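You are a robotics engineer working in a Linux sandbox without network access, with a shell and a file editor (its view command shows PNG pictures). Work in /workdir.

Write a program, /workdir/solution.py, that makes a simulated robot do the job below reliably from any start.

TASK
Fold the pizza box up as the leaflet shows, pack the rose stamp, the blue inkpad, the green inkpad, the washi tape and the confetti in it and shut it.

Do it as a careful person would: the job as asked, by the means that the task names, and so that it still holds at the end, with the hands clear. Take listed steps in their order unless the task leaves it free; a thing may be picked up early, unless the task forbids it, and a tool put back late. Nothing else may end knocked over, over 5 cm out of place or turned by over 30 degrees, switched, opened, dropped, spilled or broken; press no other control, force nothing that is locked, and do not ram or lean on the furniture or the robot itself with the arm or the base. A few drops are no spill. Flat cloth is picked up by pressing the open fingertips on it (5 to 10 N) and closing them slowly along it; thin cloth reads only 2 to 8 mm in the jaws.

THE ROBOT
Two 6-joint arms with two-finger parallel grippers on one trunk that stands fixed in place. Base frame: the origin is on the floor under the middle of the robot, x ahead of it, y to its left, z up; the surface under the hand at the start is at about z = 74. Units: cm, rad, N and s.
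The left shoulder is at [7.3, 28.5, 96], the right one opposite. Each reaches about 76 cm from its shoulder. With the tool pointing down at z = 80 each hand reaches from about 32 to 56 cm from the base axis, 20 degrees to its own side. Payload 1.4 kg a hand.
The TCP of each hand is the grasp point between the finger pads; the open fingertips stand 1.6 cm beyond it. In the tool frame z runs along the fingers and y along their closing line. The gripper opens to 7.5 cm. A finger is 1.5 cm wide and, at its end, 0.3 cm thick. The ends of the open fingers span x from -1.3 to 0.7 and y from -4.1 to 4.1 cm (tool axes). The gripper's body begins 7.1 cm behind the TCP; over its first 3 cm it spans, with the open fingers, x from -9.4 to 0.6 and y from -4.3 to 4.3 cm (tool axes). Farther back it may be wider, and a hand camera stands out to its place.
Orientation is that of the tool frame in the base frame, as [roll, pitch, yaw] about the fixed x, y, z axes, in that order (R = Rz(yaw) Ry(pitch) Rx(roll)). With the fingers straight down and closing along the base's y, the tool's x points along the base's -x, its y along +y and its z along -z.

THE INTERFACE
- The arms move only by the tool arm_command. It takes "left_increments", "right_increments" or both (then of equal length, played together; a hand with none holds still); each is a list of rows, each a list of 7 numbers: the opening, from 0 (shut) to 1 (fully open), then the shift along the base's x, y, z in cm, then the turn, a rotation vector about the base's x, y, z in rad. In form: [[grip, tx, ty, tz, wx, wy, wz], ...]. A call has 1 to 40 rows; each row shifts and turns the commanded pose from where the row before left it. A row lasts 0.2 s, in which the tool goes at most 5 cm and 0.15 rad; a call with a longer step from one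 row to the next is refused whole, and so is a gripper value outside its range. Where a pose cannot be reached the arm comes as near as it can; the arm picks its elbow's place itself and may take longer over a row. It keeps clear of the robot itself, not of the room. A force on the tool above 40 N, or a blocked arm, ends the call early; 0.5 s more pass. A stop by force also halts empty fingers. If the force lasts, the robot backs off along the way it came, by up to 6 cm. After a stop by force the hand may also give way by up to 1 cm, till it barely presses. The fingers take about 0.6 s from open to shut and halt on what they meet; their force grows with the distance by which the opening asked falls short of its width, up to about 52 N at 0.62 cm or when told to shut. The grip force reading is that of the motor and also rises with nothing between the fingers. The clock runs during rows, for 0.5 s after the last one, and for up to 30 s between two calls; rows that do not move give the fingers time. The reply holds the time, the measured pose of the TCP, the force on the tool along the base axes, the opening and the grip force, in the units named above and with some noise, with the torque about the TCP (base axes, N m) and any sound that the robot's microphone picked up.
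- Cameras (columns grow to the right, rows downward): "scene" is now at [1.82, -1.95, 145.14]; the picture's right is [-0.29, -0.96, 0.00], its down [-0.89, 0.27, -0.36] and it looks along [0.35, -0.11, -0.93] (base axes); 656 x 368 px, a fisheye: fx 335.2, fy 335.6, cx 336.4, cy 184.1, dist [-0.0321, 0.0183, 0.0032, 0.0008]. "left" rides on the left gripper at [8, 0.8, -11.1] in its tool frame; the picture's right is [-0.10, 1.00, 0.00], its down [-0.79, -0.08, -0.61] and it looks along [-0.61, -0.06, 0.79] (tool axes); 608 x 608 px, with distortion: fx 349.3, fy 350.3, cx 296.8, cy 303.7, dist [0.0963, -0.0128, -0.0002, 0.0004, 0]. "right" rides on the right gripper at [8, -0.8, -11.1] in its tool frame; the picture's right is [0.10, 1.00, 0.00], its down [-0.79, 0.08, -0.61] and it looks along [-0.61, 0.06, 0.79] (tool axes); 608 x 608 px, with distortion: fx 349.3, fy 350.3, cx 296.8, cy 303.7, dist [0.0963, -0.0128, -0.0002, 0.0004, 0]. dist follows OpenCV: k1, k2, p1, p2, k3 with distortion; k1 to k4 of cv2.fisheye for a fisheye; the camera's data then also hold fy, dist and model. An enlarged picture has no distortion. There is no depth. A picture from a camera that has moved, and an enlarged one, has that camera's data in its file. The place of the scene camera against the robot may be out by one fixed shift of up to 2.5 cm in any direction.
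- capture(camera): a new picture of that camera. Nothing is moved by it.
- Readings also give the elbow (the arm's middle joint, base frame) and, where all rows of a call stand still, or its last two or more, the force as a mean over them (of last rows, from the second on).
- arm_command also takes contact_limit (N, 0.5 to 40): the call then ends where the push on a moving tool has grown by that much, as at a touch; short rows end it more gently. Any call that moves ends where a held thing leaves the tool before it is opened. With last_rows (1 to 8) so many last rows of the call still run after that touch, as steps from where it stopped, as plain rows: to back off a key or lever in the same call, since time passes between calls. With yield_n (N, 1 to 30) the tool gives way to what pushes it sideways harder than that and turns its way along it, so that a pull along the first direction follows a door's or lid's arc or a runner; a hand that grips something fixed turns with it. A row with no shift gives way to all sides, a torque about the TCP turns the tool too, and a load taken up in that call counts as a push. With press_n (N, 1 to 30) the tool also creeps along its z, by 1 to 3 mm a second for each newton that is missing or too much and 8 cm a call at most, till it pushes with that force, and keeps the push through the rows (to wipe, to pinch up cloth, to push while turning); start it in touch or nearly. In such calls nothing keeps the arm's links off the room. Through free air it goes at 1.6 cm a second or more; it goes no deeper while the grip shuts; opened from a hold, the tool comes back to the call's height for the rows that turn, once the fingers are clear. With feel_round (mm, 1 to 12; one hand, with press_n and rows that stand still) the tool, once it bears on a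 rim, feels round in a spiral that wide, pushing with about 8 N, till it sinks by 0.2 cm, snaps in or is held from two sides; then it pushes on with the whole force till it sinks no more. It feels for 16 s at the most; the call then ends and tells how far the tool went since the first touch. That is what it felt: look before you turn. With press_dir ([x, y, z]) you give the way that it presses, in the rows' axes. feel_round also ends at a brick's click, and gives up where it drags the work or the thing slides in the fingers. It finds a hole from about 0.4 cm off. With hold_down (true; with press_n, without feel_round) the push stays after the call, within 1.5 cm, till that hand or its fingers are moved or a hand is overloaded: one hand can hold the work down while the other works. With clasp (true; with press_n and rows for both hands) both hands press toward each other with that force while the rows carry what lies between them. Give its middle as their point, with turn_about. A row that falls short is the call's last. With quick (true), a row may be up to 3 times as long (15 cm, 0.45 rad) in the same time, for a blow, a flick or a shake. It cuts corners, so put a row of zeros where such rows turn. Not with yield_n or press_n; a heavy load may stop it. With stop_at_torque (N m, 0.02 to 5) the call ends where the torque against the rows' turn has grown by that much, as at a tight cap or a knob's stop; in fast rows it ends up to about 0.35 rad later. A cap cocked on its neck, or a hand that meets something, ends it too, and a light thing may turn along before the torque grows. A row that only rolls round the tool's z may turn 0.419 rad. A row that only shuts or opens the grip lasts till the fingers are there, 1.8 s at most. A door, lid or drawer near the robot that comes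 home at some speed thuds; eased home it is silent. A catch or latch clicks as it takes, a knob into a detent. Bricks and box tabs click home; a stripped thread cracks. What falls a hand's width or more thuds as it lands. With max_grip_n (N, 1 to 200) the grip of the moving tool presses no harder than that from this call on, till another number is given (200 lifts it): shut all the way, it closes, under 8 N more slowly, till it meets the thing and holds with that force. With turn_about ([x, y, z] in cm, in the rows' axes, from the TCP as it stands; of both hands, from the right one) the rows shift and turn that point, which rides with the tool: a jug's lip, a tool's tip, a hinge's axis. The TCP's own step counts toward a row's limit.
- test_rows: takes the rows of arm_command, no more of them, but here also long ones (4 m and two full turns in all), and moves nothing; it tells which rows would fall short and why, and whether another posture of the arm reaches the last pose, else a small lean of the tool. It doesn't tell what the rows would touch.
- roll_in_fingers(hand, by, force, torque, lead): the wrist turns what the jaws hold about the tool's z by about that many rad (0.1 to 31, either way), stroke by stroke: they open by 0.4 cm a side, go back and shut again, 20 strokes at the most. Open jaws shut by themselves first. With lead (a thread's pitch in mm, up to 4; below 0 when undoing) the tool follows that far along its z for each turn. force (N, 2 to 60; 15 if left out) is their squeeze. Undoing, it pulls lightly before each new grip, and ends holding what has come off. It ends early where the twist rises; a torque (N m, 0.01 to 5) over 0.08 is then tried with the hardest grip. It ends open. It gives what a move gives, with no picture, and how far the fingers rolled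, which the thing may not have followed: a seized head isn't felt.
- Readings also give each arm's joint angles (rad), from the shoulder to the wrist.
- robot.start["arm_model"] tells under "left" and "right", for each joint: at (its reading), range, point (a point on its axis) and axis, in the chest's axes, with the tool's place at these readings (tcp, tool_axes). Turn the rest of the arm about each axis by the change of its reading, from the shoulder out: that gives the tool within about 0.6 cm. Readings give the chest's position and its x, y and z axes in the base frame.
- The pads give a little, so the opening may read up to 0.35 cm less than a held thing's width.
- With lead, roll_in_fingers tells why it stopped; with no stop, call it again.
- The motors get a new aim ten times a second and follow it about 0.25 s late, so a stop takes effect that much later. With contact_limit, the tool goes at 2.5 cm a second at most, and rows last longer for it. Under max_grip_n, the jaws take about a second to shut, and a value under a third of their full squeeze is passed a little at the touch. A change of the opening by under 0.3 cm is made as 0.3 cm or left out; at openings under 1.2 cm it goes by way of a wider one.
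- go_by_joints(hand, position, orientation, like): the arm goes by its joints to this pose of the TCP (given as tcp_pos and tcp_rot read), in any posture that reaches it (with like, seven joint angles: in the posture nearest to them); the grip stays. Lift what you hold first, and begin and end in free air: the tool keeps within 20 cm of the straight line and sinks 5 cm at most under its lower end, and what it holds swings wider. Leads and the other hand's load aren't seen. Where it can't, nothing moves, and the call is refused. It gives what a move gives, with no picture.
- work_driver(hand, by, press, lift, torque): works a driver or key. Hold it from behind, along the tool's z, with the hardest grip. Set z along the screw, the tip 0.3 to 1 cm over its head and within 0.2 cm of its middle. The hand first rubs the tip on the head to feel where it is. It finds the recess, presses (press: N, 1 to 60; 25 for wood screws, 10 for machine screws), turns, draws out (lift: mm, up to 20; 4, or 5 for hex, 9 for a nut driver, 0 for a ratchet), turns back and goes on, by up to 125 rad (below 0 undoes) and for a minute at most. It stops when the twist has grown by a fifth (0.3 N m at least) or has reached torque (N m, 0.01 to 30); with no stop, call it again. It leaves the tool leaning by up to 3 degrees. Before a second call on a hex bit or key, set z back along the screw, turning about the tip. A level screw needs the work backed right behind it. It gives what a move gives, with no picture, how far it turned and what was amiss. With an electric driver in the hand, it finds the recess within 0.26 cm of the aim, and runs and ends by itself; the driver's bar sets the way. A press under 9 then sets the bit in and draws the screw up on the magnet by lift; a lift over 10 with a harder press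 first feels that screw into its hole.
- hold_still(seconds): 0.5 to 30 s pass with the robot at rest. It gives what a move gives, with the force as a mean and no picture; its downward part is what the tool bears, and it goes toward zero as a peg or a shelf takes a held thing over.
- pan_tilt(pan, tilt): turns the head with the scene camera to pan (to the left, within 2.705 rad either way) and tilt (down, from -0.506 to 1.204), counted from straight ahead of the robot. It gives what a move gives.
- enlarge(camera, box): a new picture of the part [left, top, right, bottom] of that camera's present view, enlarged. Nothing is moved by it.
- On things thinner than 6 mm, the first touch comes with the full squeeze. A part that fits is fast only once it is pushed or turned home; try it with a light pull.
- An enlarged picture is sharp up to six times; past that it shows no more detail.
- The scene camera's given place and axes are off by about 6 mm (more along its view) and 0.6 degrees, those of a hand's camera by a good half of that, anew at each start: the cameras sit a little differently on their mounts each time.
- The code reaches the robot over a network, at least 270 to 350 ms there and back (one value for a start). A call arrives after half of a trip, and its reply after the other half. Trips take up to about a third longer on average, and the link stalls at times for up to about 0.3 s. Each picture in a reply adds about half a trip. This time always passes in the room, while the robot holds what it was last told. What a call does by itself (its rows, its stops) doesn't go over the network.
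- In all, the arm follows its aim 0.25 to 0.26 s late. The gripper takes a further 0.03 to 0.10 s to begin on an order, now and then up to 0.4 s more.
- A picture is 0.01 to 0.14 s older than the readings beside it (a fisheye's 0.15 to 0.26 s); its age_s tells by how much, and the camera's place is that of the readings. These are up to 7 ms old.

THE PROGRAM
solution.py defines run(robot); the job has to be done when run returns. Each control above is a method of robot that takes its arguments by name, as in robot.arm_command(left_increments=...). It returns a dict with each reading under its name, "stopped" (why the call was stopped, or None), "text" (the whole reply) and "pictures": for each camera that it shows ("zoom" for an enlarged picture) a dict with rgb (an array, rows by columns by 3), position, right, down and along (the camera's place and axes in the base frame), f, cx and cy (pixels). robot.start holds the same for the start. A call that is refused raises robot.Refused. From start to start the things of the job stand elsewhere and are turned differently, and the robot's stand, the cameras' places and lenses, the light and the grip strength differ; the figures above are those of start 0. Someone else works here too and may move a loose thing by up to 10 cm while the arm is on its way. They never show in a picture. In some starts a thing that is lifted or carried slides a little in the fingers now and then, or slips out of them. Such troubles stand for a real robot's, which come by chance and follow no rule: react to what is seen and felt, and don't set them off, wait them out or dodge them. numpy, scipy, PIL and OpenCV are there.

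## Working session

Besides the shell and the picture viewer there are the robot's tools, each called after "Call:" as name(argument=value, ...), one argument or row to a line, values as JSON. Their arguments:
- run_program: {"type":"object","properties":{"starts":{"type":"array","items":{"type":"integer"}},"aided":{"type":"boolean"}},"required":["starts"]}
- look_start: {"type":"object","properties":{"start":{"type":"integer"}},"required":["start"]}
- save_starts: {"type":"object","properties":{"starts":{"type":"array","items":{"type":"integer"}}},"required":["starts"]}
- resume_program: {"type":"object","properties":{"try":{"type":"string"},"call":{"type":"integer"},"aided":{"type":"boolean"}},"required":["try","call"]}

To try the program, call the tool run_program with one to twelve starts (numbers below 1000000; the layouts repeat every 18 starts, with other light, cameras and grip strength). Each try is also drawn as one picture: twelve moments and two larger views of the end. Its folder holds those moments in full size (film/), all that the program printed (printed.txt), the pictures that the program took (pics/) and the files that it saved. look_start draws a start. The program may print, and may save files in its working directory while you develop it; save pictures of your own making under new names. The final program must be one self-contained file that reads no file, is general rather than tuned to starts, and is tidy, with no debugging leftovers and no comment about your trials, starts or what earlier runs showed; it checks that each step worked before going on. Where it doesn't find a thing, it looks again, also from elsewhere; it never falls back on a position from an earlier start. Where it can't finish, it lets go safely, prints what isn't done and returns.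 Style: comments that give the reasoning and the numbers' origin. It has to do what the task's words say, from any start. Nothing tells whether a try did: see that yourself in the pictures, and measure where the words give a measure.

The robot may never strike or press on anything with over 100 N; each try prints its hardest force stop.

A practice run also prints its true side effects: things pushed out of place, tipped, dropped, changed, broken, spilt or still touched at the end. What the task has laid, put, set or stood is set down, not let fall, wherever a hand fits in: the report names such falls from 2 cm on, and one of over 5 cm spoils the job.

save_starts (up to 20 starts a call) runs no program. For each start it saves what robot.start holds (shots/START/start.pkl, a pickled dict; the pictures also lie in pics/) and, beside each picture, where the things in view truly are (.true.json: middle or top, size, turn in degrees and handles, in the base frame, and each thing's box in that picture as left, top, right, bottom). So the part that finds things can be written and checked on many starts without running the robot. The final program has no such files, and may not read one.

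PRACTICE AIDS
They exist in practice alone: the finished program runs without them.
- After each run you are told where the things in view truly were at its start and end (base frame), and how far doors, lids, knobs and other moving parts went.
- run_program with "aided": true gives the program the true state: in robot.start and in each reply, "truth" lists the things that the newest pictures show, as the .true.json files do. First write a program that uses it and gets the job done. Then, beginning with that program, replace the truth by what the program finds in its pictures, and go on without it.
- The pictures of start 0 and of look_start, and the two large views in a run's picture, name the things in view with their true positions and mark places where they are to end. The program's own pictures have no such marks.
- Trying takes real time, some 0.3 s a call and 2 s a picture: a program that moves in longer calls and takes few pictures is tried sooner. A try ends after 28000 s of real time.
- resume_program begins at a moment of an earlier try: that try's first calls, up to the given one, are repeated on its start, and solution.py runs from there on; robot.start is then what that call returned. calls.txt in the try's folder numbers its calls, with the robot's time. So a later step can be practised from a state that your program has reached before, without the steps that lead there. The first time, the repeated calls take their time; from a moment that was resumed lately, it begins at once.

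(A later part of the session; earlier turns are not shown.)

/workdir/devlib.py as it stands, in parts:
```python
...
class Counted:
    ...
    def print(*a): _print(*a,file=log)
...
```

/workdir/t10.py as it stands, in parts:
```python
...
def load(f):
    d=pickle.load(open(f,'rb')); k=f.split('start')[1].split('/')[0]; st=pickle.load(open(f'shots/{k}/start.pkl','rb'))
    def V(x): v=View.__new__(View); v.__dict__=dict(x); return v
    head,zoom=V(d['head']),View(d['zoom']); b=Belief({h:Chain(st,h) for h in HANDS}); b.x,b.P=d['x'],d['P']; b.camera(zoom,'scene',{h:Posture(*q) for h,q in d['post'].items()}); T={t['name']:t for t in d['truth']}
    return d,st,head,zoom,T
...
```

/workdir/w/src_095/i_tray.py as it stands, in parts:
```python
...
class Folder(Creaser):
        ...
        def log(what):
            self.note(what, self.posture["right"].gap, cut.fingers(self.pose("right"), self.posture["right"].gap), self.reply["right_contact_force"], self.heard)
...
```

```bash
cd /workdir && python - <<'E'
import re,glob,numpy as np
v=[];va=[]
for f in sorted(glob.glob('runs/096_start*/log.txt')):
    for l in open(f):
        if ' lag ' in l:
            m=re.search(r'lag (\w+) \[([^]]*)\] \[([^]]*)\] (\w+)',l)
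            if not m: print(l); continue
            a=np.array(m[2].split(),float)
            (va if m[4]=='True' else v).append((np.abs(a).max(),f[5:17],l.strip()[:130]))
x=np.array([a[0] for a in v]); print(len(x),np.percentile(x,[50,75,90,95,99,100]), (x>30).sum(),(x>45).sum(),(x>60).sum())
for a in sorted(v,reverse=True)[:40]: print(a)
print(len(va))
for a in sorted(va,reverse=True)[:10]: print(a)
E
```

```text
749 [ 12.21    17.62    25.306   31.42    50.5844 129.57  ] 40 12 3
(np.float64(129.57), '096_start43/', '1385/565 lag right [-7.99 -74.87 129.57 -79.51 -8.7 -5.37] [-4.81 -9.56 11.31 -10.05 2.31 -2.7] False |  [38.6 6.2 -3] z74.1')
(np.float64(85.46), '096_start9/l', '488/196 lag left [-1.61 -27.03 37.17 85.46 -7.03 2.48] [0.38 -11.42 15.13 2.09 -0.56 2.5] False | sideL=77 sideR=26 [39.4 23.5 -3]')
(np.float64(69.49), '096_start9/l', '489/198 lag left [-0.72 -8.07 2.6 69.49 0.52 2.29] [0.38 -11.42 15.13 2.09 -0.56 2.5] False | sideL=77 sideR=26 [39.4 23.5 -3] z74')
(np.float64(58.8), '096_start3/l', '1178/530 lag right [-4.92 -27.2 58.8 -37.5 10.16 5.33] [-9.36 1.98 -2.93 -0.51 -7.03 -3.45] False |  [37.8 7.1 -2] z74.1')
(np.float64(57.13), '096_start42/', '878/368 lag left [0.1 -20.6 57.13 -45.27 2.29 11.06] [-8.77 -6.9 13.54 -5.11 -2.52 2.45] False | back=-0 lid=0 flap=21 wingL=91 wi')
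(np.float64(56.72), '096_start40/', '1236/536 lag left [-3.41 33.92 -56.72 33.23 -3.49 0.03] [-2.14 1.25 -6.64 0.91 0.42 -2.53] False |  [38.6 8.8 -5] z74.1')
(np.float64(53.76), '096_start9/l', '1249/516 lag left [-0.01 -14.48 35.59 53.76 -3.88 -11.09] [1.44 -1.83 5.32 0.83 7.64 -3.66] False | back=-0 lid=0 wingL=87 flap=23')
(np.float64(51.05), '096_start3/l', '1065/467 lag right [-6.47 -8.26 51.05 -28.55 -7.87 -0.49] [-6.43 -2.38 7.67 -6.63 2.58 -1.33] False |  [37.8 7.1 -2] z74.1')
(np.float64(50.08), '096_start43/', '1476/612 lag right [-9.49 -16.74 50.08 -31.89 -26.69 -15.63] [-10.69 0 6.5 -8.8 -11.07 -10.61] False |  [38.6 6.2 -3] z74.1')
(np.float64(47.14), '096_start47/', '1036/449 lag right [-0.48 30.09 -47.14 31.64 -1.66 -3.75] [2.39 4.7 -5.89 2.34 0.21 3.37] False |  [38.3 7.9 -1] z74.1')
(np.float64(46.89), '096_start42/', '1184/513 lag right [-7.9 19.41 -46.89 42.07 3.23 -10.6] [-2.23 4.11 -10.34 7.08 -1.99 -9.22] False |  [38.1 7.7 -1] z74.1')
(np.float64(45.58), '096_start43/', '132/57 lag left [10.4 5.04 26.99 -45.58 11.62 6.77] [-1.05 0.43 -2.45 2.49 -4.17 0.49] False | sideL=37 sideR=1 [42 16.7 -3] z74.1')
(np.float64(43.76), '096_start9/l', '1152/477 lag left [-0.96 11.86 23.93 -43.76 -4.47 -1.12] [3.32 14.43 -2.79 -1.31 7.51 -0.95] False | back=-0 lid=0 wingL=87 flap=2')
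(np.float64(42.89), '096_start9/l', '1250/518 lag left [2.48 -4.96 -7.62 42.89 2.2 -6.93] [1.44 -1.83 5.32 0.83 7.64 -3.66] False | back=-0 lid=0 wingL=87 flap=23 wing')
(np.float64(42.77), '096_start41/', '457/194 lag right [2 -15.71 42.77 -29.32 -1.52 12.34] [0.9 -5.85 11.26 -7.08 3.35 4.94] False | earFL=0 earBL=89 earFR=-0 earBR=88')
(np.float64(42.61), '096_start43/', '1218/486 lag left [-5.74 41.5 -42.61 6.65 -7.43 2.11] [1.98 9.05 -2.69 -11.65 2.91 11.89] False | back=-0 lid=0 wingL=91 flap=21 w')
(np.float64(41.83), '096_start43/', '901/354 lag left [33.08 32.78 3.08 -27.52 11.41 41.83] [16.81 18.89 -1.56 -15.11 4.05 28.82] False | back=-0 lid=0 wingL=1 flap=21')
(np.float64(41.09), '096_start40/', '1213/525 lag right [0.34 27.22 -41.09 27.95 -11.4 -3.44] [1.61 -1.47 -5 5.97 4.5 2.3] False |  [38.6 8.8 -5] z74.1')
(np.float64(41.03), '096_start40/', '599/254 lag right [-0.84 27 -41.03 19.14 3.52 0.18] [-3.35 -2.21 0.99 -1.8 3.56 -0.46] False | front=0 top=0 inner=0 [39 20.8 1] z')
(np.float64(40.0), '096_start40/', '792/332 lag left [-12.77 22.51 8.21 -40 -5.46 -19.11] [1.15 8.28 -5.81 -4.24 2.89 -0.12] False | back=-0 lid=0 flap=32 wingL=19 wi')
(np.float64(38.24), '096_start51/', '1034/440 lag left [-7.98 30.65 -38.24 17.71 -2.81 -18.81] [-0.92 4.94 -1.68 -3.04 1.83 -2.91] False |  [38.1 10.2 -2] z74.1')
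(np.float64(37.16), '096_start42/', '526/225 lag right [11.4 -20.75 37.16 -23.42 -7.03 13.45] [2.76 0.91 -7.99 8.03 0.18 2.25] False | earFL=0 earFR=-0 earBL=89 earBR=')
(np.float64(36.81), '096_start46/', '1120/501 lag left [4.35 -14.21 36.81 -22.45 4.23 8.57] [4.36 -7.83 10.75 -3.75 -3.97 5.57] False |  [38.3 16.3 -1] z74.1')
(np.float64(36.44), '096_start42/', '755/318 lag left [-0.98 -2.63 36.44 -33.83 2.47 -2.8] [-15.89 -10.19 16.76 -3.49 -3.55 -8.16] False | back=-0 lid=0 flap=21 wingL=')
(np.float64(36.42), '096_start3/l', '845/358 lag left [-5.53 20.76 -36.42 21.78 0.75 -0.41] [-7.52 -2.11 -5.29 2.23 -1.1 3.98] False | back=-0 lid=0 wingL=89 flap=31 w')
(np.float64(35.17), '096_start9/l', '690/294 lag left [5.05 -5.31 34.18 -35.17 4.6 -3.21] [-4.65 -1.44 12.8 -2.24 -2.57 -5.93] False | earFL=0 earBL=88 earFR=-0 earBR=')
(np.float64(35.13), '096_start43/', '229/97 lag left [0.72 -7.99 35.13 -29.44 -4.74 3.5] [0.99 2.28 3.35 -4.8 -2.86 3.16] False | sideL=76 sideR=11 [40.1 16.9 -3] z74.')
(np.float64(34.7), '096_start26/', '558/226 lag right [-8.03 -9.4 34.7 -27.97 3.82 -2.78] [-2.87 -2.04 6.4 -2.9 1.08 -2.31] False | top=0 front=0 inner=0 [40.2 24.4 -')
(np.float64(34.53), '096_start42/', '392/169 lag left [-8.06 11.95 -34.53 30.39 7.34 5.28] [-4.63 5.43 -10.74 5.75 3.86 4.88] False | sideL=78 sideR=76 [36.9 15.5 -2] ')
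(np.float64(34.38), '096_start43/', '1177/466 lag left [-0.75 1.44 -29.31 34.38 17.63 10.18] [2.47 6.37 -1.64 -8.85 2.41 12.16] False | back=-0 lid=0 wingL=91 flap=21 ')
(np.float64(33.95), '096_start43/', '1499/623 lag right [-3.97 30.41 -33.95 4.41 4.96 -1.77] [-10.69 0 6.5 -8.8 -11.07 -10.61] False |  [38.6 6.2 -3] z74.1')
(np.float64(33.95), '096_start42/', '434/189 lag right [-6.88 21.34 -33.95 20.68 -7.79 -5.04] [-0.01 2.6 -9.02 8.48 -0.85 -0.02] False | earFL=0 earFR=-0 earBL=0 earBR')
(np.float64(32.84), '096_start42/', '831/346 lag left [1 0.68 32.84 -31.95 5.01 11.24] [-10.36 -8.89 18.55 -6.28 -2.26 0.53] False | back=0 lid=-0 flap=21 wingL=65 win')
(np.float64(32.83), '096_start9/l', '534/220 lag left [12.33 -23.8 32.83 -16.55 -2.63 14.11] [0.12 -15.17 18.76 1.25 -2.38 0.26] False | sideL=77 sideR=59 [40.1 23.3 -')
(np.float64(32.82), '096_start40/', '154/66 lag left [0.03 21.72 -32.82 23.09 -0.22 2.71] [-0.81 2.4 -5.9 6.81 1.28 -2.22] False | sideL=0 sideR=36 [35.4 21 1] z74.1')
(np.float64(32.78), '096_start43/', '1539/644 lag right [-7.49 16.64 13.97 -32.78 -25.45 -2.01] [-8.31 0.39 1.16 -1.77 -11.52 -11.9] False | back=29 lid=-0 flap=43 [38')
(np.float64(31.95), '096_start9/l', '787/330 lag left [-2.69 -12.56 31.95 -18.74 5.18 0.3] [-4.65 -1.59 11.69 -3.47 -4.66 -6.42] False | earFL=88 earBL=88 earFR=-0 ear')
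(np.float64(31.92), '096_start41/', '31/14 lag right [-2.1 18.6 -31.92 16.05 -0.26 -2.4] [0 0 0 0 0 0] False |  [37 19.5 3] z74.1')
(np.float64(30.67), '096_start9/l', '1615/697 lag right [1.52 20.08 -30.67 10.37 0.64 -2.37] [1.59 1.39 -8.34 5.81 1.85 0.79] False |  [39.5 10.6 -4] z74.1')
(np.float64(30.08), '096_start9/l', '381/155 lag left [0.47 19.73 -30.08 19.24 3.16 -0.02] [0.41 1.92 -6.71 11.16 0.65 -0.1] False | sideL=78 sideR=1 [39.9 23.6 -3] z7')
0
```

```bash
cd /workdir && cat src/f_eyes.py src/g_section.py src/h_crease.py
```

```text
# ---------------------------------------------------------------- looking

class Eyes(Arms):
    """Takes pictures and keeps the belief in step with them."""

    HEAD_POSES = ((0.15, 1.1), (0.4, 1.05), (-0.15, 1.15))  # pan and tilt; the first shows the whole work

    def __init__(self, robot):
        super().__init__(robot)
        self.fingers_seen = dict.fromkeys(HANDS, 0)
        self.table = None
        self.head = None  # the head's camera, as a view of the whole table

    def things(self):
        return np.vstack([self.belief.shape().points(), self.clutter])

    def travel(self, hand, pose, squeeze=None):
        self.play({hand: self.route(hand, pose, self.things())}, squeeze=squeeze)

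    def park(self, *hands):
        self.play({hand: self.route(hand, self.parking(hand), self.things()) for hand in hands}, squeeze=40)

    def picture(self, camera):
        view = View(self.robot.capture(camera=camera)["pictures"][camera])
        if camera in HANDS and self.fingers_seen[camera] < 3 and self.posture[camera].gap > 7:
            self.fingers_seen[camera] += self.belief.see_fingers(view, camera, self.posture[camera])
        return view

    def close_up(self, points):
        """An enlarged picture of these points from the head's camera."""
        pixels = self.head.project(points)
        low, high = np.maximum(pixels.min(0) - 15, 0), np.minimum(pixels.max(0) + 15, self.head.size - 1)
        if (high - low).min() < 20:
            raise Trouble("that lies outside the head camera's view")
        return View(self.robot.enlarge(camera="scene", box=[int(x) for x in (*low, *high)])["pictures"]["zoom"])

    def overview(self):
        """The whole table from the head."""
        self.head = self.picture("scene")
        self.belief.camera(self.head, "scene", self.posture)
        return self.head

    def see_from_head(self, share=0.55):
        return self.belief.see(self.close_up(self.belief.shape().points()), "scene", self.posture, share)

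    def find_box(self, swing, share):
        """Search the whole table for the box, turned by up to so many degrees from what is believed."""
        belief = self.belief
        yaws = (belief.place[2] + np.radians(np.arange(-swing, swing + 1, 5)) + math.pi) % (2 * math.pi) - math.pi
        belief.put_box(search_box(self.overview(), belief.angles, yaws))
        return self.see_from_head(share)

    def in_any_of(self, states, fit):
        """Fit the box with its creases as believed, or else near the angles of each of these states.
        The best fit is kept; False if there is none."""
        belief = self.belief
        before, fits = belief.memory(), []
        for state in states or [{}]:
            for name, angle in state.items():
                belief.expect(name, angle, 9)
            if fit():
                fits.append((belief.score, belief.memory()))
            belief.recall(before)
        if fits:
            belief.recall(max(fits, key=lambda found: found[0])[1])
        return bool(fits)

    def map_table(self):
        self.table = Table(self.overview(), self.belief.shape())
        self.clutter = self.table.points

    def survey(self, *states, swing=50):
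        """With the arms out of the way, find the box and map what else is on the table."""
        self.park(*HANDS)
        for pan, tilt in self.HEAD_POSES:
            self.read(self.robot.pan_tilt(pan=pan, tilt=tilt))
            self.read(self.robot.hold_still(seconds=0.5))
            if self.in_any_of(states, lambda: self.find_box(swing, 0.65 if states else 0.55)):
                return self.map_table()
            self.belief.relax(np.maximum(2 * self.belief.doubt, 3), folded=-90)
            swing = 180
        raise GiveUp("the box can't be found")

    def inspect(self, *states):
        """Take the arms away and look at the whole box, whose creases creep and whose place may have changed."""
        self.park(*HANDS)
        self.belief.relax(5)
        if not self.in_any_of(states, lambda: self.see_from_head(0.7)):
            self.survey(*states)

    def see(self, hand, share=0.55):
        """Fit the box to a picture from a hand at rest; if it isn't where it was, search near there."""
        view = self.picture(hand)
        p, R = view.p, view.R
        for doubt in (2, 6):
            self.belief.relax(doubt)
            if self.belief.see(view, hand, self.posture, share):
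                return True
            view.p, view.R = p, R
            self.belief.loosen(2, 6)
        return False

    def look(self, hand, share=0.55):
        self.trim(hand)
        if not self.see(hand, share):
            raise Trouble(f"the {hand} hand doesn't see the box where it should be")

    def look_round(self, hand, roll):
        """Hold a hand over the box with its camera turned so many degrees from the arm's side."""
        middle = np.array([*self.belief.place[:2], TABLE])
        outward = unit((middle - self.chains[hand].points[0]) * (1, 1, 0))
        camera = turn(math.radians(roll) * UP) @ -outward

        def pose(back, lean):
            return Pose(middle - back * outward + 3 * camera + 12 * UP, axes(sin(lean) * outward - cos(lean) * UP, camera), OPEN)

        options = [(back, lean) for back in (0, 5, 10, 15) for lean in (0, 20, 35)]
        self.travel(hand, pose(*self.choose(hand, options, lambda o: [pose(*o)], self.belief.shape().points(), 0.2)))

    def get_bearings(self):
        """Each hand looks at the blank from a few sides, which shows most of its arm's errors."""
        for hand, rolls in (("left", (0, 70, -70)), ("right", (0, 50, -50))):
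            seen = 0
            for roll in rolls:
                self.look_round(hand, roll)
                self.trim(hand)
                seen += self.see(hand)
            self.park(hand)
            if seen < 2:
                raise Trouble(f"the {hand} hand doesn't see the blank")


# ---------------------------------------------------------------- poses at a crease

WIDE = 7.4  # the opening used for work, just short of the jaws' stop

# For each crease that is worked on: its middle, the way to the card's middle, and the panel's width.
SECTIONS = {
    "sideL": ((-8.13, 0), (1, 0), 5.17), "sideR": ((8.13, 0), (-1, 0), 5.17),
    "wingL": ((-7.66, 20.4), (1, 0), 4.49), "wingR": ((7.66, 20.4), (-1, 0), 4.49),
    "flap": ((0, 25.4), (0, -1), 4.55), "front": ((0, -7.06), (0, 1), 5.17), "back": ((0, 7.06), (0, -1), 5.14),
}


def ray(angle):
    """In a section: the way along a panel that is folded up by this angle."""
    return np.array([-cos(angle), sin(angle)])


def face(angle):
    """In a section: the way that such a panel's inner face looks."""
    return np.array([sin(angle), cos(angle)])


def along_panels(*panels, off=0.0):
    """In a section: the end of a chain of (length, crease angle), off the last panel to its inner side."""
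    point, total = np.array([0, CARD / 2]), 0.0
    for length, angle in panels:
        total += angle
        point = point + length * ray(total)
    return point + off * face(total)


def in_box(place, u, v, z=0.0):
    return (place[0], place[1], TABLE) + turn(place[2] * UP) @ (u, v, z)


class Section:
    """The upright plane across a crease, in which a fold is planned: x runs inward from the crease, z up.

    The jaws close within that plane, with an inner and an outer finger. The hand's camera points
    to one side along the crease; the hand may lean that way, and work off the crease's middle."""

    def __init__(self, place, name, side=1, lean=0.0, shift=0.0):
        middle, inward, self.width = SECTIONS[name]
        self.plane = np.array([turn(place[2] * UP) @ (*inward, 0), UP])
        self.along = side * cross(UP, self.plane[0])
        self.origin = in_box(place, *middle) + shift * self.along
        self.name, self.lean = name, lean
        self.at = lambda place: Section(place, name, side, lean, shift)

    def jaws(self, tilt, gap, inner=None, outer=None, on_inner=(0, 0), on_outer=(0, 0), shut=False):
        """The pose with one finger's end at a given point and the hand tilted inward by so many
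        degrees, each finger pushing with a given force. Shut, the jaws squeeze what keeps that gap."""
        half = face(90 + tilt) * gap / 2
        middle = inner - half if outer is None else outer + half
        down = -ray(90 + tilt) @ self.plane
        tip = self.origin + middle @ self.plane - 0.5 * abs(sin(self.lean)) * down  # its corner leads
        R = axes(cos(self.lean) * down - sin(self.lean) * self.along, self.along)
        a, b = on_inner @ self.plane, on_outer @ self.plane
        return Pose(tip, R, 0.0 if shut else gap, a + b, cross(half @ self.plane, a - b))

    def span(self, inner, outer, **pushes):
        """The pose with the two fingers' ends at these points."""
        x, z = np.subtract(inner, outer)
        return self.jaws(-math.degrees(math.atan2(z, x)), min(math.hypot(x, z), WIDE), inner=inner, **pushes)

    def fingers(self, pose, gap):
        """Where the inner and the outer finger's end are in a pose."""
        x, z = -self.plane @ pose.R[:, 2]
        middle, half = self.plane @ (pose.tip - self.origin), face(90 + math.degrees(math.atan2(x, z))) * gap / 2
        return middle + half, middle - half


# ---------------------------------------------------------------- breaking creases

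class Creaser(Eyes):
    """Slides the box about, and breaks the creases of panels that lie flat on the table.

    The card springs back: folded to an angle, it stays at about 0.6 of it less 7 degrees. So a
    panel that is to stand upright has to be folded nearly flat onto its neighbour first."""

    def approach(self, hand, name, strokes, styles, height=6.0, avoid=NOTHING):
        """Choose the style (side, lean, shift, and what else the strokes take) in which the hand works
        at a crease most easily, hover over the first stroke and look. Gives the section as now seen."""
        def section(style):
            return Section(self.belief.place, name, *style[:3])

        def poses(style):
            first, *rest = strokes(section(style), *style[3:])
            return [raised(first, height), first, *rest]

        style = self.choose(hand, styles, poses, avoid)
        self.note("style", name, style, LAST_EASE[0])
        self.hover(hand, lambda: poses(style)[0])
        return (section(style), *style[3:])

    def hover(self, hand, pose_now, squeeze=40):
        """Go to a pose that depends on the box's place, and look; again if that showed it elsewhere."""
        for _ in range(3):
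            self.travel(hand, pose_now(), squeeze)
            self.look(hand)
            if np.linalg.norm(pose_now().tip - self.pose(hand).tip) < 1.5:
                return
        raise Trouble(f"the {hand} hand doesn't get over its work")

    def land(self, hand, pose):
        """Come down gently on the card or table, learn its height from the touch, then press in full."""
        share = 4 / np.linalg.norm(pose.force)
        self.move(hand, raised(pose, 1.2), step=2)
        # In free air, a push that is asked for would take the hand aside as well as down.
        self.move(hand, raised(pose, 0.1), pose._replace(force=share * pose.force, moment=share * pose.moment), step=0.45, hold=1)
        tip = self.pose(hand).tip
        self.note("touch", tip - pose.tip)
        if abs(tip[2] - pose.tip[2]) > 0.9:
            raise Trouble(f"the {hand} hand met no surface where it should have")
        self.belief.touch(hand, self.posture[hand].q, tip, pose.tip[2])
        self.move(hand, pose, hold=1)

    def take_off(self, hand, pose, height=7.0):
        """Ease off a pressing pose before rising, so that nothing is dragged along."""
        self.move(hand, raised(pose, 0.6), raised(pose, height), step=3)

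    def misfit(self, places, best):
        """How badly the box, as it is now folded, would lie at each of these places (x, y, yaw).

        By the arms' joint ranges, both hands take all their poses with its middle near the best
        point and the lid straight to the left. But its low parts, and the finger that has yet to get at the
        edge of each flat panel, must be clear of the other things; and it must not tip off the table."""
        belief = self.belief
        card = Shape((0, 0, 0), belief.angles).points()
        needs = [card[card[:, 2] < TABLE + 3, :2], [(0, -8.5 if belief.fixed.any() else -11)]]
        for name, (middle, inward, width) in SECTIONS.items():
            if belief.angle(name) < 18 and name != "back":
                finger = middle - np.array(inward) * (13.7 if name == "front" else width + 1.5)
                needs.append([finger + off * np.array(inward[::-1]) for off in (-2, 2)])

        def field_at(field, points):
            c, s = np.cos(places[:, 2:]), np.sin(places[:, 2:])
            u, v = np.transpose(points)
            return Table.lookup(field, np.stack([places[:, :1] + c * u - s * v, places[:, 1:2] + s * u + c * v], -1)).min(1)

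        crowded = np.maximum(1.0 - field_at(self.table.free, np.vstack(needs)), 0)
        hanging = np.maximum(1.0 - field_at(self.table.inside, [(-8.1, -7), (-8.1, 25), (0, -20)]), 0)
        off = (places - (*best, -0.03)) / (1.2, 3.0, 0.06)
        return dots(off, off) + (6 * crowded) ** 2 + (3 * hanging) ** 2

    def carry(self, name, goal):
        """Take a raised side wall between the jaws and draw the box to another place (x, y, yaw)."""
        def strokes(cut, depth, tilt):
            return [self.astride(cut.at(place), 90 + tilt, tilt, CARD, depth, shut=True)
                    for place in np.linspace(self.belief.place, goal, 4)]

        tilts = (0,) if self.belief.fixed.any() else (-20, -12, -8) if self.belief.angle(name) < 48 else (-12, -20, 0)
        cut, depth, tilt, _ = self.take_edge(name, strokes, self.styles(*zip(tilts, tilts)))
        poses = strokes(cut, depth, tilt)
        self.belief.loosen(3, 10)
        self.move("left", *[raised(pose, 0.3) for pose in poses], poses[-1], step=1.5, hold=1)
        self.belief.put_box(goal)
        self.belief.expect(name, max(self.belief.angle(name), 40), 8)
        self.release(cut.at(goal), tilt, depth)

    def settle(self, *best):
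        """Move the box to the best place for the work, unless it lies nearly as well already
        or has no wall yet to be taken by."""
        belief = self.belief
        places = corners(np.arange(35, 44, 0.5), np.arange(7, 33, 0.75), np.arange(-0.2, 0.15, 0.04))
        for _ in range(2):
            misfit = self.misfit(np.vstack([belief.place, places]), best or (40, 15))
            goal = places[misfit[1:].argmin()]
            walls = [name for name in self.sides_by_reach(min(belief.place[0], goal[0])) if belief.angle(name) >= 18]
            if not walls or misfit[0] < misfit.min() + 4 or (np.abs(goal - belief.place) < (0.7, 0.7, 0.05)).all():
                return
            self.note("settle", belief.place, misfit[0], goal, misfit.min())
            self.carry(walls[0], goal)
            self.inspect()

    @staticmethod
    def sides_by_reach(x):
        """The two side walls of a box this far ahead, the handier one first."""
        return ("sideL", "sideR") if x > 38 else ("sideR", "sideL")

    @staticmethod
    def styles(*extras):
        """Ways to hold the hand at a crease, the plainest first; extras are tried at each of them."""
        return [(side, lean, 0.0, *extra) for extra in extras or [()] for lean in (0, 12, -12, 24, -24) for side in (1, -1)]

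    def lift(self, name):
        """Raise a flat panel's edge a little. One finger pins the card at the crease, the other
        closes on the panel's cut edge, and the hand tilts about the pinning finger."""
        def pinning(cut, tilt, gap, x):
            # That finger has to hold against the squeeze by friction, so it presses hard and a little inward.
            # But with over 11 N across the hand the wrist would yield so far that the arm counts as blocked.
            press = min(18, (10 if name.endswith("R") else 13) / (sin(tilt) + 0.2 * cos(tilt)))
            return cut.jaws(tilt, gap, inner=(x, CARD), on_inner=(0.2 * press, -press))

        def strokes(cut, tilt):
            return [cut.jaws(-1.7, WIDE, inner=(1.0, CARD), on_inner=(0, -12), on_outer=(0, -6)), pinning(cut, tilt, 4.5, 0)]

        styles = sorted(self.styles((40,), (33,), (27,)), key=lambda style: abs(style[1]) > 20)
        cut, tilt = self.approach("left", name, strokes, styles)
        self.land("left", strokes(cut, tilt)[0])
        gap = self.grip("left", 0, 14, hold=6)
        self.note("lift", gap, cut.fingers(self.pose("left"), gap), tilt, cut.lean)
        self.belief.expect(name, max(self.belief.angle(name), 0.4 * tilt), 7)
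        self.belief.loosen(0.5, 2)
        if gap < 3:
            raise Trouble("the finger slid over the card's edge")
        x = cut.fingers(self.pose("left"), gap)[0][0]
        # The jaws go on closing as the pinning finger slips to the crease and the edge creeps up the pad.
        way = [pinning(cut, t, g, x) for t, g in np.linspace((0, gap), (tilt, gap - 0.4), 6)]
        way += [way[-1], cut.jaws(tilt, gap - 0.4, inner=(x, CARD), on_inner=(0, -3))]
        self.move("left", *[pose._replace(gap=min(gap, cut.width) - 0.9) for pose in way], hold=1)
        held = self.posture["left"].gap
        self.note("lifted", held, cut.fingers(self.pose("left"), held), self.reply["left_contact_force"])
        self.move("left", *[cut.jaws(t, g, inner=(x, z)) for t, g, z in (
            (tilt, held + 0.4, 0.45), (tilt, gap, 1.15), (tilt, WIDE, 2), (tilt / 2, WIDE, 7))], squeeze=40)

    @staticmethod
    def astride(cut, angle, tilt, gap, depth, back=0.0, shut=False):
        """The outer finger reaches this far past the edge of a panel at an angle, and stands back from it."""
        x, z = along_panels((cut.width, angle)) - depth * ray(90 + tilt) - back * face(90 + tilt)
        return cut.jaws(tilt, gap, outer=(x, max(z, 0.25)), shut=shut)

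    def take_edge(self, name, strokes_after, styles, avoid=NOTHING):
        """Take a panel whose edge is off the table between the jaws. They lean outward, so that
        the outer finger gets under the edge and the panel stands up as they shut."""
        def depth(cut, tilt):
            return np.clip((cut.width * sin(self.belief.angle(name)) - 0.3) / cos(tilt), 1.2, 2.0)

        def strokes(cut, tilt, *more):
            return [self.astride(cut, self.belief.angle(name), tilt, 6, depth(cut, tilt), 1),
                    *strokes_after(cut, depth(cut, tilt), *more)]

        cut, tilt, *more = self.approach("left", name, strokes, styles, 5, avoid)
        angle, deep = self.belief.angle(name), depth(cut, tilt)
        between = min(angle - tilt, 80)  # the angle between the panel and the pads

        def gap(between):
            return deep * cos(between) / sin(between) + 0.2

        sinking = [self.astride(cut, angle, tilt, 6, d, 1) for d in (-0.5, *(deep - np.linspace(1.2, 0, 4)))]
        self.move("left", *sinking, self.astride(cut, angle, tilt, min(gap(between) + 1, 6), deep, 0.4), step=1.5)
        closing = [self.astride(cut, b + tilt, tilt, gap(b), deep) for b in np.linspace(between, 62, 4) if between < 62]
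        self.move("left", *closing, self.astride(cut, 78 + tilt, tilt, 0.5, deep, shut=True),
                  self.astride(cut, 90 + tilt, tilt, CARD, deep, shut=True), step=1, hold=3)
        self.belief.loosen(0.7, 3)
        self.note("pinch", self.posture["left"].gap, tilt, more, cut.lean)
        if not 0.07 < self.posture["left"].gap < 0.5:
            raise Trouble("the jaws missed the card")
        return (cut, deep, tilt, *more)

    def release(self, cut, tilt, depth):
        """Open the jaws round a panel that they hold, and draw them off it. The outer finger gives
        it room to spring back, or it would shove the box away."""
        spring = max(cut.width * (cos(self.belief.angle(cut.name)) - cos(90 + tilt)), 0)
        for reach, hold in ((depth, 2), (depth - 5, 0)):
            pose = self.astride(cut, 90 + tilt, tilt, 3.4 + spring, reach, 1.9)
            self.move("left", pose._replace(tip=pose.tip - spring * cut.plane[0]), hold=hold, beyond=0.6)
        self.belief.loosen(1, 4)

    def bend(self, name):
        """Take a raised panel by its edge and fold it some 35 degrees past upright."""
        def strokes(cut, depth, tilt):
            return [self.astride(cut, 90 + tilt, tilt, CARD, depth)]

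        styles = self.styles((-20, 38), (-12, 38), (-20, 32), (-12, 32), (-8, 27))
        cut, depth, start, tilt = self.take_edge(name, strokes, styles)
        self.move("left", *[self.astride(cut, 90 + t, t, CARD, depth, shut=True) for t in np.linspace(start, tilt, 7)[1:]])
        self.note("bent")
        self.belief.expect(name, 0.6 * (90 + tilt) - 12, 8)
        # Let go of while bent, the card would shove the box away.
        self.move("left", *[self.astride(cut, 90 + t, t, CARD, depth, shut=True) for t in np.linspace(tilt, start, 5)[1:]])
        self.release(cut, start, depth)

    def nip(self, name, angle, force, spare):
        """Fold a standing panel nearly flat. The inner finger pins the card just beyond where the
        panel's edge will come down, and the outer one closes in and presses the panel over."""
        def reach(cut):
            return float(np.clip(WIDE - 0.6 - cut.width * cos(self.belief.angle(name)), 3.0, cut.width + spare))

        def pressing(cut, pin, angle, push):
            outer = along_panels((0.57 * pin, angle), off=-CARD / 2)
            push = push * face(angle)
            return cut.span((pin, 0.3), outer, on_inner=(-push[0], -14 - push[1]), on_outer=push)

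        def opened(cut, pin, tilt):
            return cut.jaws(tilt, WIDE - (tilt - 8) / 10 * pin / 5, inner=(pin, 0.2), on_inner=(0, -14))

        def strokes(cut):
            return [opened(cut, reach(cut), 8), pressing(cut, reach(cut), 120, 0)]

        cut, = self.approach("left", name, strokes, self.styles(), height=7)
        pin = reach(cut)
        angle = min(angle, 165 - 10 * (cut.width - pin))  # else the edge would meet the inner finger
        self.land("left", opened(cut, pin, 8))
        way = [opened(cut, pin, tilt) for tilt in (8, 14, 21, 27)] + [pressing(cut, pin, 120, 0), pressing(cut, pin, 138, 1)]
        self.move("left", *way[1:], pressing(cut, pin, angle - 8, force / 2), hold=1)
        self.move("left", pressing(cut, pin, angle, force), hold=2)
        self.note("nip", pin, angle, force, cut.lean)
        self.belief.expect(name, 0.6 * angle - 10, 7)
        self.move("left", pressing(cut, pin, 150, 0), *way[::-1])
        self.take_off("left", way[0])
        self.belief.loosen(0.5, 2)

    def crease(self, name, least, over=150):
        """Work on a panel till it stands by itself at the least angle, folding it over to another.

        The hand leans outward at times, so near panels need room before the robot, and far ones reach."""
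        nips = 0
        for _ in range(24):
            angle = self.belief.angle(name)
            self.note("angle", name, angle)
            if angle >= least - 0.8 * nips:
                return
            try:
                self.settle(38 if name.endswith("R") else 40, 15)
                if angle < 18:
                    self.lift(name)
                elif angle < 48:
                    self.bend(name)
                else:
                    self.nip(name, over + 3 * min(nips, 3), 5 + min(nips, 4), 0.1 + 0.15 * min(nips, 3))
                    nips += 1
            except Trouble as trouble:
                self.belief.expect(name, self.belief.angle(name), 20)
                self.recover(trouble)
            self.inspect()
        raise GiveUp(f"the crease of the {name} doesn't hold")

    def let_go(self):
        """Open the jaws a little and draw the hands up from whatever they are at."""
        for hand in sorted(HANDS, key=lambda hand: -self.pose(hand).tip[2]):
            here = self.pose(hand)._replace(gap=min(WIDE, self.posture[hand].gap + 2))
            if np.linalg.norm(self.things() - here.tip, axis=1).min() < 6:
                way = (TABLE + 9 - here.tip[2]) * UP if here.tip[2] < TABLE + 6 else -4 * here.R[:, 2]
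                rising = [Pose(here.tip + share * way, here.R, min(WIDE, here.gap + 2 * share)) for share in (0.25, 0.5, 0.75, 1)]
                for poses in ([here], rising, rising[-1:]):
                    try:
                        self.move(hand, *poses, step=2, hold=2, squeeze=40, beyond=math.pi)
                    except Trouble as trouble:
                        print(f"while letting go: {trouble}")

    def recover(self, trouble):
        print(f"trying again: {trouble}")
        self.belief.loosen(1, 4)
        self.let_go()

    def attempt(self, work, *what):
        """Try a piece of work, and look at what has come of it."""
        try:
            work(*what)
        except Trouble as trouble:
            self.recover(trouble)
        self.inspect()
```

```bash
cd /workdir && grep -n -B8 -A10 "1385/565 lag" runs/096_start43/log.txt | cut -c1-230; echo; grep -n -B14 -A14 "488/196 lag" runs/096_start9/log.txt | cut -c1-230; python - <<'E'
import pickle,glob
f=sorted(glob.glob('shots/*/start.pkl'))[0]
s=pickle.load(open(f,'rb'))
print(s['arm_model']['left']['range'])
E
```

```text
284-1350/548 lag right [0.15 -5.21 5.98 4.01 10.32 1.3] [-5.97 -2.24 2.8 -8.98 -2.57 -0.02] False |  [38.6 6.2 -3] z74.1
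285-1355/551 down [-0.32 -0.01 -0.07] 3.17 |  [38.6 6.2 -3] z74.1
286-1365/558 stock [rose  [38.5 10.2] 0.74] [blue  [35.5 5.8] 0.76] [green [56.9 -20.4] 0.86] [washi [50.6 -16.5] 0.81] [confe [46.5 -9.4] 0.93] |  [38.6 6.2 -3] z74.1
287-1365/558 plan green inkpad right 12 [1.4 -2.3] 180 [0.28 2.62] 0.1 |  [38.6 6.2 -3] z74.1
288-1372/559 lag right [-2.48 -14.36 27.9 -28.43 11.49 -2.24] [-4.82 -4.93 2.7 -3.89 0.1 -0.97] False |  [38.6 6.2 -3] z74.1
289-trying again: the green inkpad is no longer where it was
290-1377/564 stock [rose  [38.5 10.2] 0.74] [blue  [35.5 5.8] 0.77] [green [56.3 -14.8] 0.87] [washi [50.6 -16.5] 0.81] [confe [46.6 -9.4] 0.93] |  [38.6 6.2 -3] z74.1
291-1377/564 plan green inkpad right 12 [1.4 -2.3] 180 [0.09 4.19] 0.04 |  [38.6 6.2 -3] z74.1
292:1385/565 lag right [-7.99 -74.87 129.57 -79.51 -8.7 -5.37] [-4.81 -9.56 11.31 -10.05 2.31 -2.7] False |  [38.6 6.2 -3] z74.1
293-1385/566 sight [-1.7 -1.8 0] 66 0.71 |  [38.6 6.2 -3] z74.1
294-1391/569 touch [-0.21 -0.33 -0.13] |  [38.6 6.2 -3] z74.1
295-1394/571 sight [-1.7 -1.8 0] 66 0.72 |  [38.6 6.2 -3] z74.1
296-1400/573 grip 0.73 |  [38.6 6.2 -3] z74.1
297-trying again: the jaws missed the green inkpad
298-1409/580 stock [rose  [38.5 10.2] 0.74] [blue  [35.6 5.8] 0.77] [green [57 -14.5] 0.84] [washi [53.1 -15.9] 0.81] [confe [46.5 -9.4] 0.93] |  [38.6 6.2 -3] z74.1
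299-1409/580 plan green inkpad right 24 [1.4 -2.3] 180 [0.06 2.83] 0.03 |  [38.6 6.2 -3] z74.1
300-1419/581 lag right [-10.88 24.23 -22.39 2.39 -14.14 -9.2] [-4.81 -9.56 11.31 -10.05 2.31 -2.7] False |  [38.6 6.2 -3] z74.1
301-1419/582 sight [0.3 -0.2 0] 72 0.85 |  [38.6 6.2 -3] z74.1
302-1425/585 touch [-0.32 -0.24 -0.11] |  [38.6 6.2 -3] z74.1

89-429/174 angle sideR 5.58 | sideL=78 sideR=5 [40.2 23.6 -3] z74.1
90-429/174 style sideR [1 0 0 40] 0.33 | sideL=78 sideR=5 [40.2 23.6 -3] z74.1
91-433/175 lag left [2.78 -9.87 22.11 -6.45 2.64 9.77] [0.17 -1.33 0.2 7.24 0.46 0.47] False | sideL=78 sideR=5 [40.2 23.6 -3] z74.1
92-437/178 touch [-0.12 0.12 -0.04] | sideL=78 sideR=5 [40.2 23.6 -3] z74.1
93-446/180 lift 5.35 [[-0.17 -0.24] [-5.52 -0.36]] 40 0 | sideL=78 sideR=7 [40.6 23.6 -2] z74.1
94-450/181 lifted 4.3 [[0.04 0.53] [-3.33 3.2]] [0.6 1.4 3.6] | sideL=78 sideR=16 [39.7 23.7 -3] z74.1
95-455/184 angle sideR 12.95 | sideL=78 sideR=16 [39.8 23.6 -3] z74.1
96-455/184 style sideR [1 0 0 40] 0.36 | sideL=78 sideR=16 [39.8 23.6 -3] z74.1
97-459/185 lag left [2.95 -18.79 28.68 -7.16 2.35 8.37] [0.26 -5.69 7.82 4.34 -0.09 1.91] False | sideL=78 sideR=14 [39.8 23.6 -3] z74.1
98-464/188 touch [-0.13 0.18 -0.04] | sideL=78 sideR=14 [39.8 23.6 -3] z74.1
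99-472/190 lift 4.83 [[-0.27 -0.22] [-5.09 -0.33]] 40 0 | sideL=78 sideR=17 [40 23.7 -2] z74.1
100-478/192 lifted 3.8 [[0.07 0.38] [-2.87 2.78]] [0.3 1 6.2] | sideL=77 sideR=26 [39.7 23.4 -2] z74.1
101-483/195 angle sideR 21.49 | sideL=77 sideR=26 [39.4 23.5 -3] z74.1
102-483/195 style sideR [1 -12 0 -20 38] 0.11 | sideL=77 sideR=26 [39.4 23.5 -3] z74.1
103:488/196 lag left [-1.61 -27.03 37.17 85.46 -7.03 2.48] [0.38 -11.42 15.13 2.09 -0.56 2.5] False | sideL=77 sideR=26 [39.4 23.5 -3] z74.1
104-489/198 lag left [-0.72 -8.07 2.6 69.49 0.52 2.29] [0.38 -11.42 15.13 2.09 -0.56 2.5] False | sideL=77 sideR=26 [39.4 23.5 -3] z74.1
105-495/201 pinch 0.17 -20 [38] -12 | sideL=77 sideR=59 [36.6 23.2 -2] z74.8
106-499/202 bent | sideL=77 sideR=118 [35.2 23.3 -3] z74.3
107-  STOP in move:994 < release:1442 < bend:1457 < crease:1504 rows 2 tip [48.35 24.35 79.62] z [-0.31 -0.2 -0.93] F [-0.1, -0.5, -1.8] q [-0.02 1.1 0.9 1.38 1.4 1.52] call 205 ['left hand out of reach, approached as far as the a
108-trying again: a pose is out of reach
109-  STOP in move:994 < let_go:1523 < recover:1530 < crease:1510 rows 4 tip [47.56 24.18 80.24] z [-0.32 -0.2 -0.93] F [-10.1, -0.6, -0.8] q [-0.01 1.07 0.94 1.39 1.4 1.53] call 207 ['left hand out of reach, approached as far as 
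110-while letting go: a pose is out of reach
111-  STOP in move:994 < let_go:1523 < recover:1530 < crease:1510 rows 2 tip [47.43 24.25 81.13] z [-0.31 -0.2 -0.93] F [-1.2, 0.7, -2.7] q [-0.02 1.04 0.95 1.39 1.4 1.53] call 208 ['left hand out of reach, approached as far as th
112-while letting go: a pose is out of reach
113-512/210 angle sideR 58.28 | sideL=77 sideR=118 [36.7 23.4 -3] z74.1
114-512/210 settle [34.51 24.23 -0.03] 17.92 [38 24.25 -0.04] 9.53 | sideL=77 sideR=118 [36.7 23.4 -3] z74.1
115-512/210 style sideR [1 0 0 -12 -12] 0.44 | sideL=77 sideR=118 [36.7 23.4 -3] z74.1
116-517/211 lag left [1.81 -17.91 23.72 -4.69 -10.65 -0.46] [0.38 -11.42 15.13 2.09 -0.56 2.5] False | sideL=77 sideR=59 [36.7 23.4 -3] z74.1
117-522/214 pinch 0.17 -12 [-12] 0 | sideL=77 sideR=77 [36.5 23.4 -2] z74.1
[[-2.58309, 3.01942], [-1.53589, 2.05949], [0.0, 0.0], [0.03491, 3.05433], [-1.53589, 1.53589], [0.03491, 3.10669], [-2.05949, 2.05949]]
```

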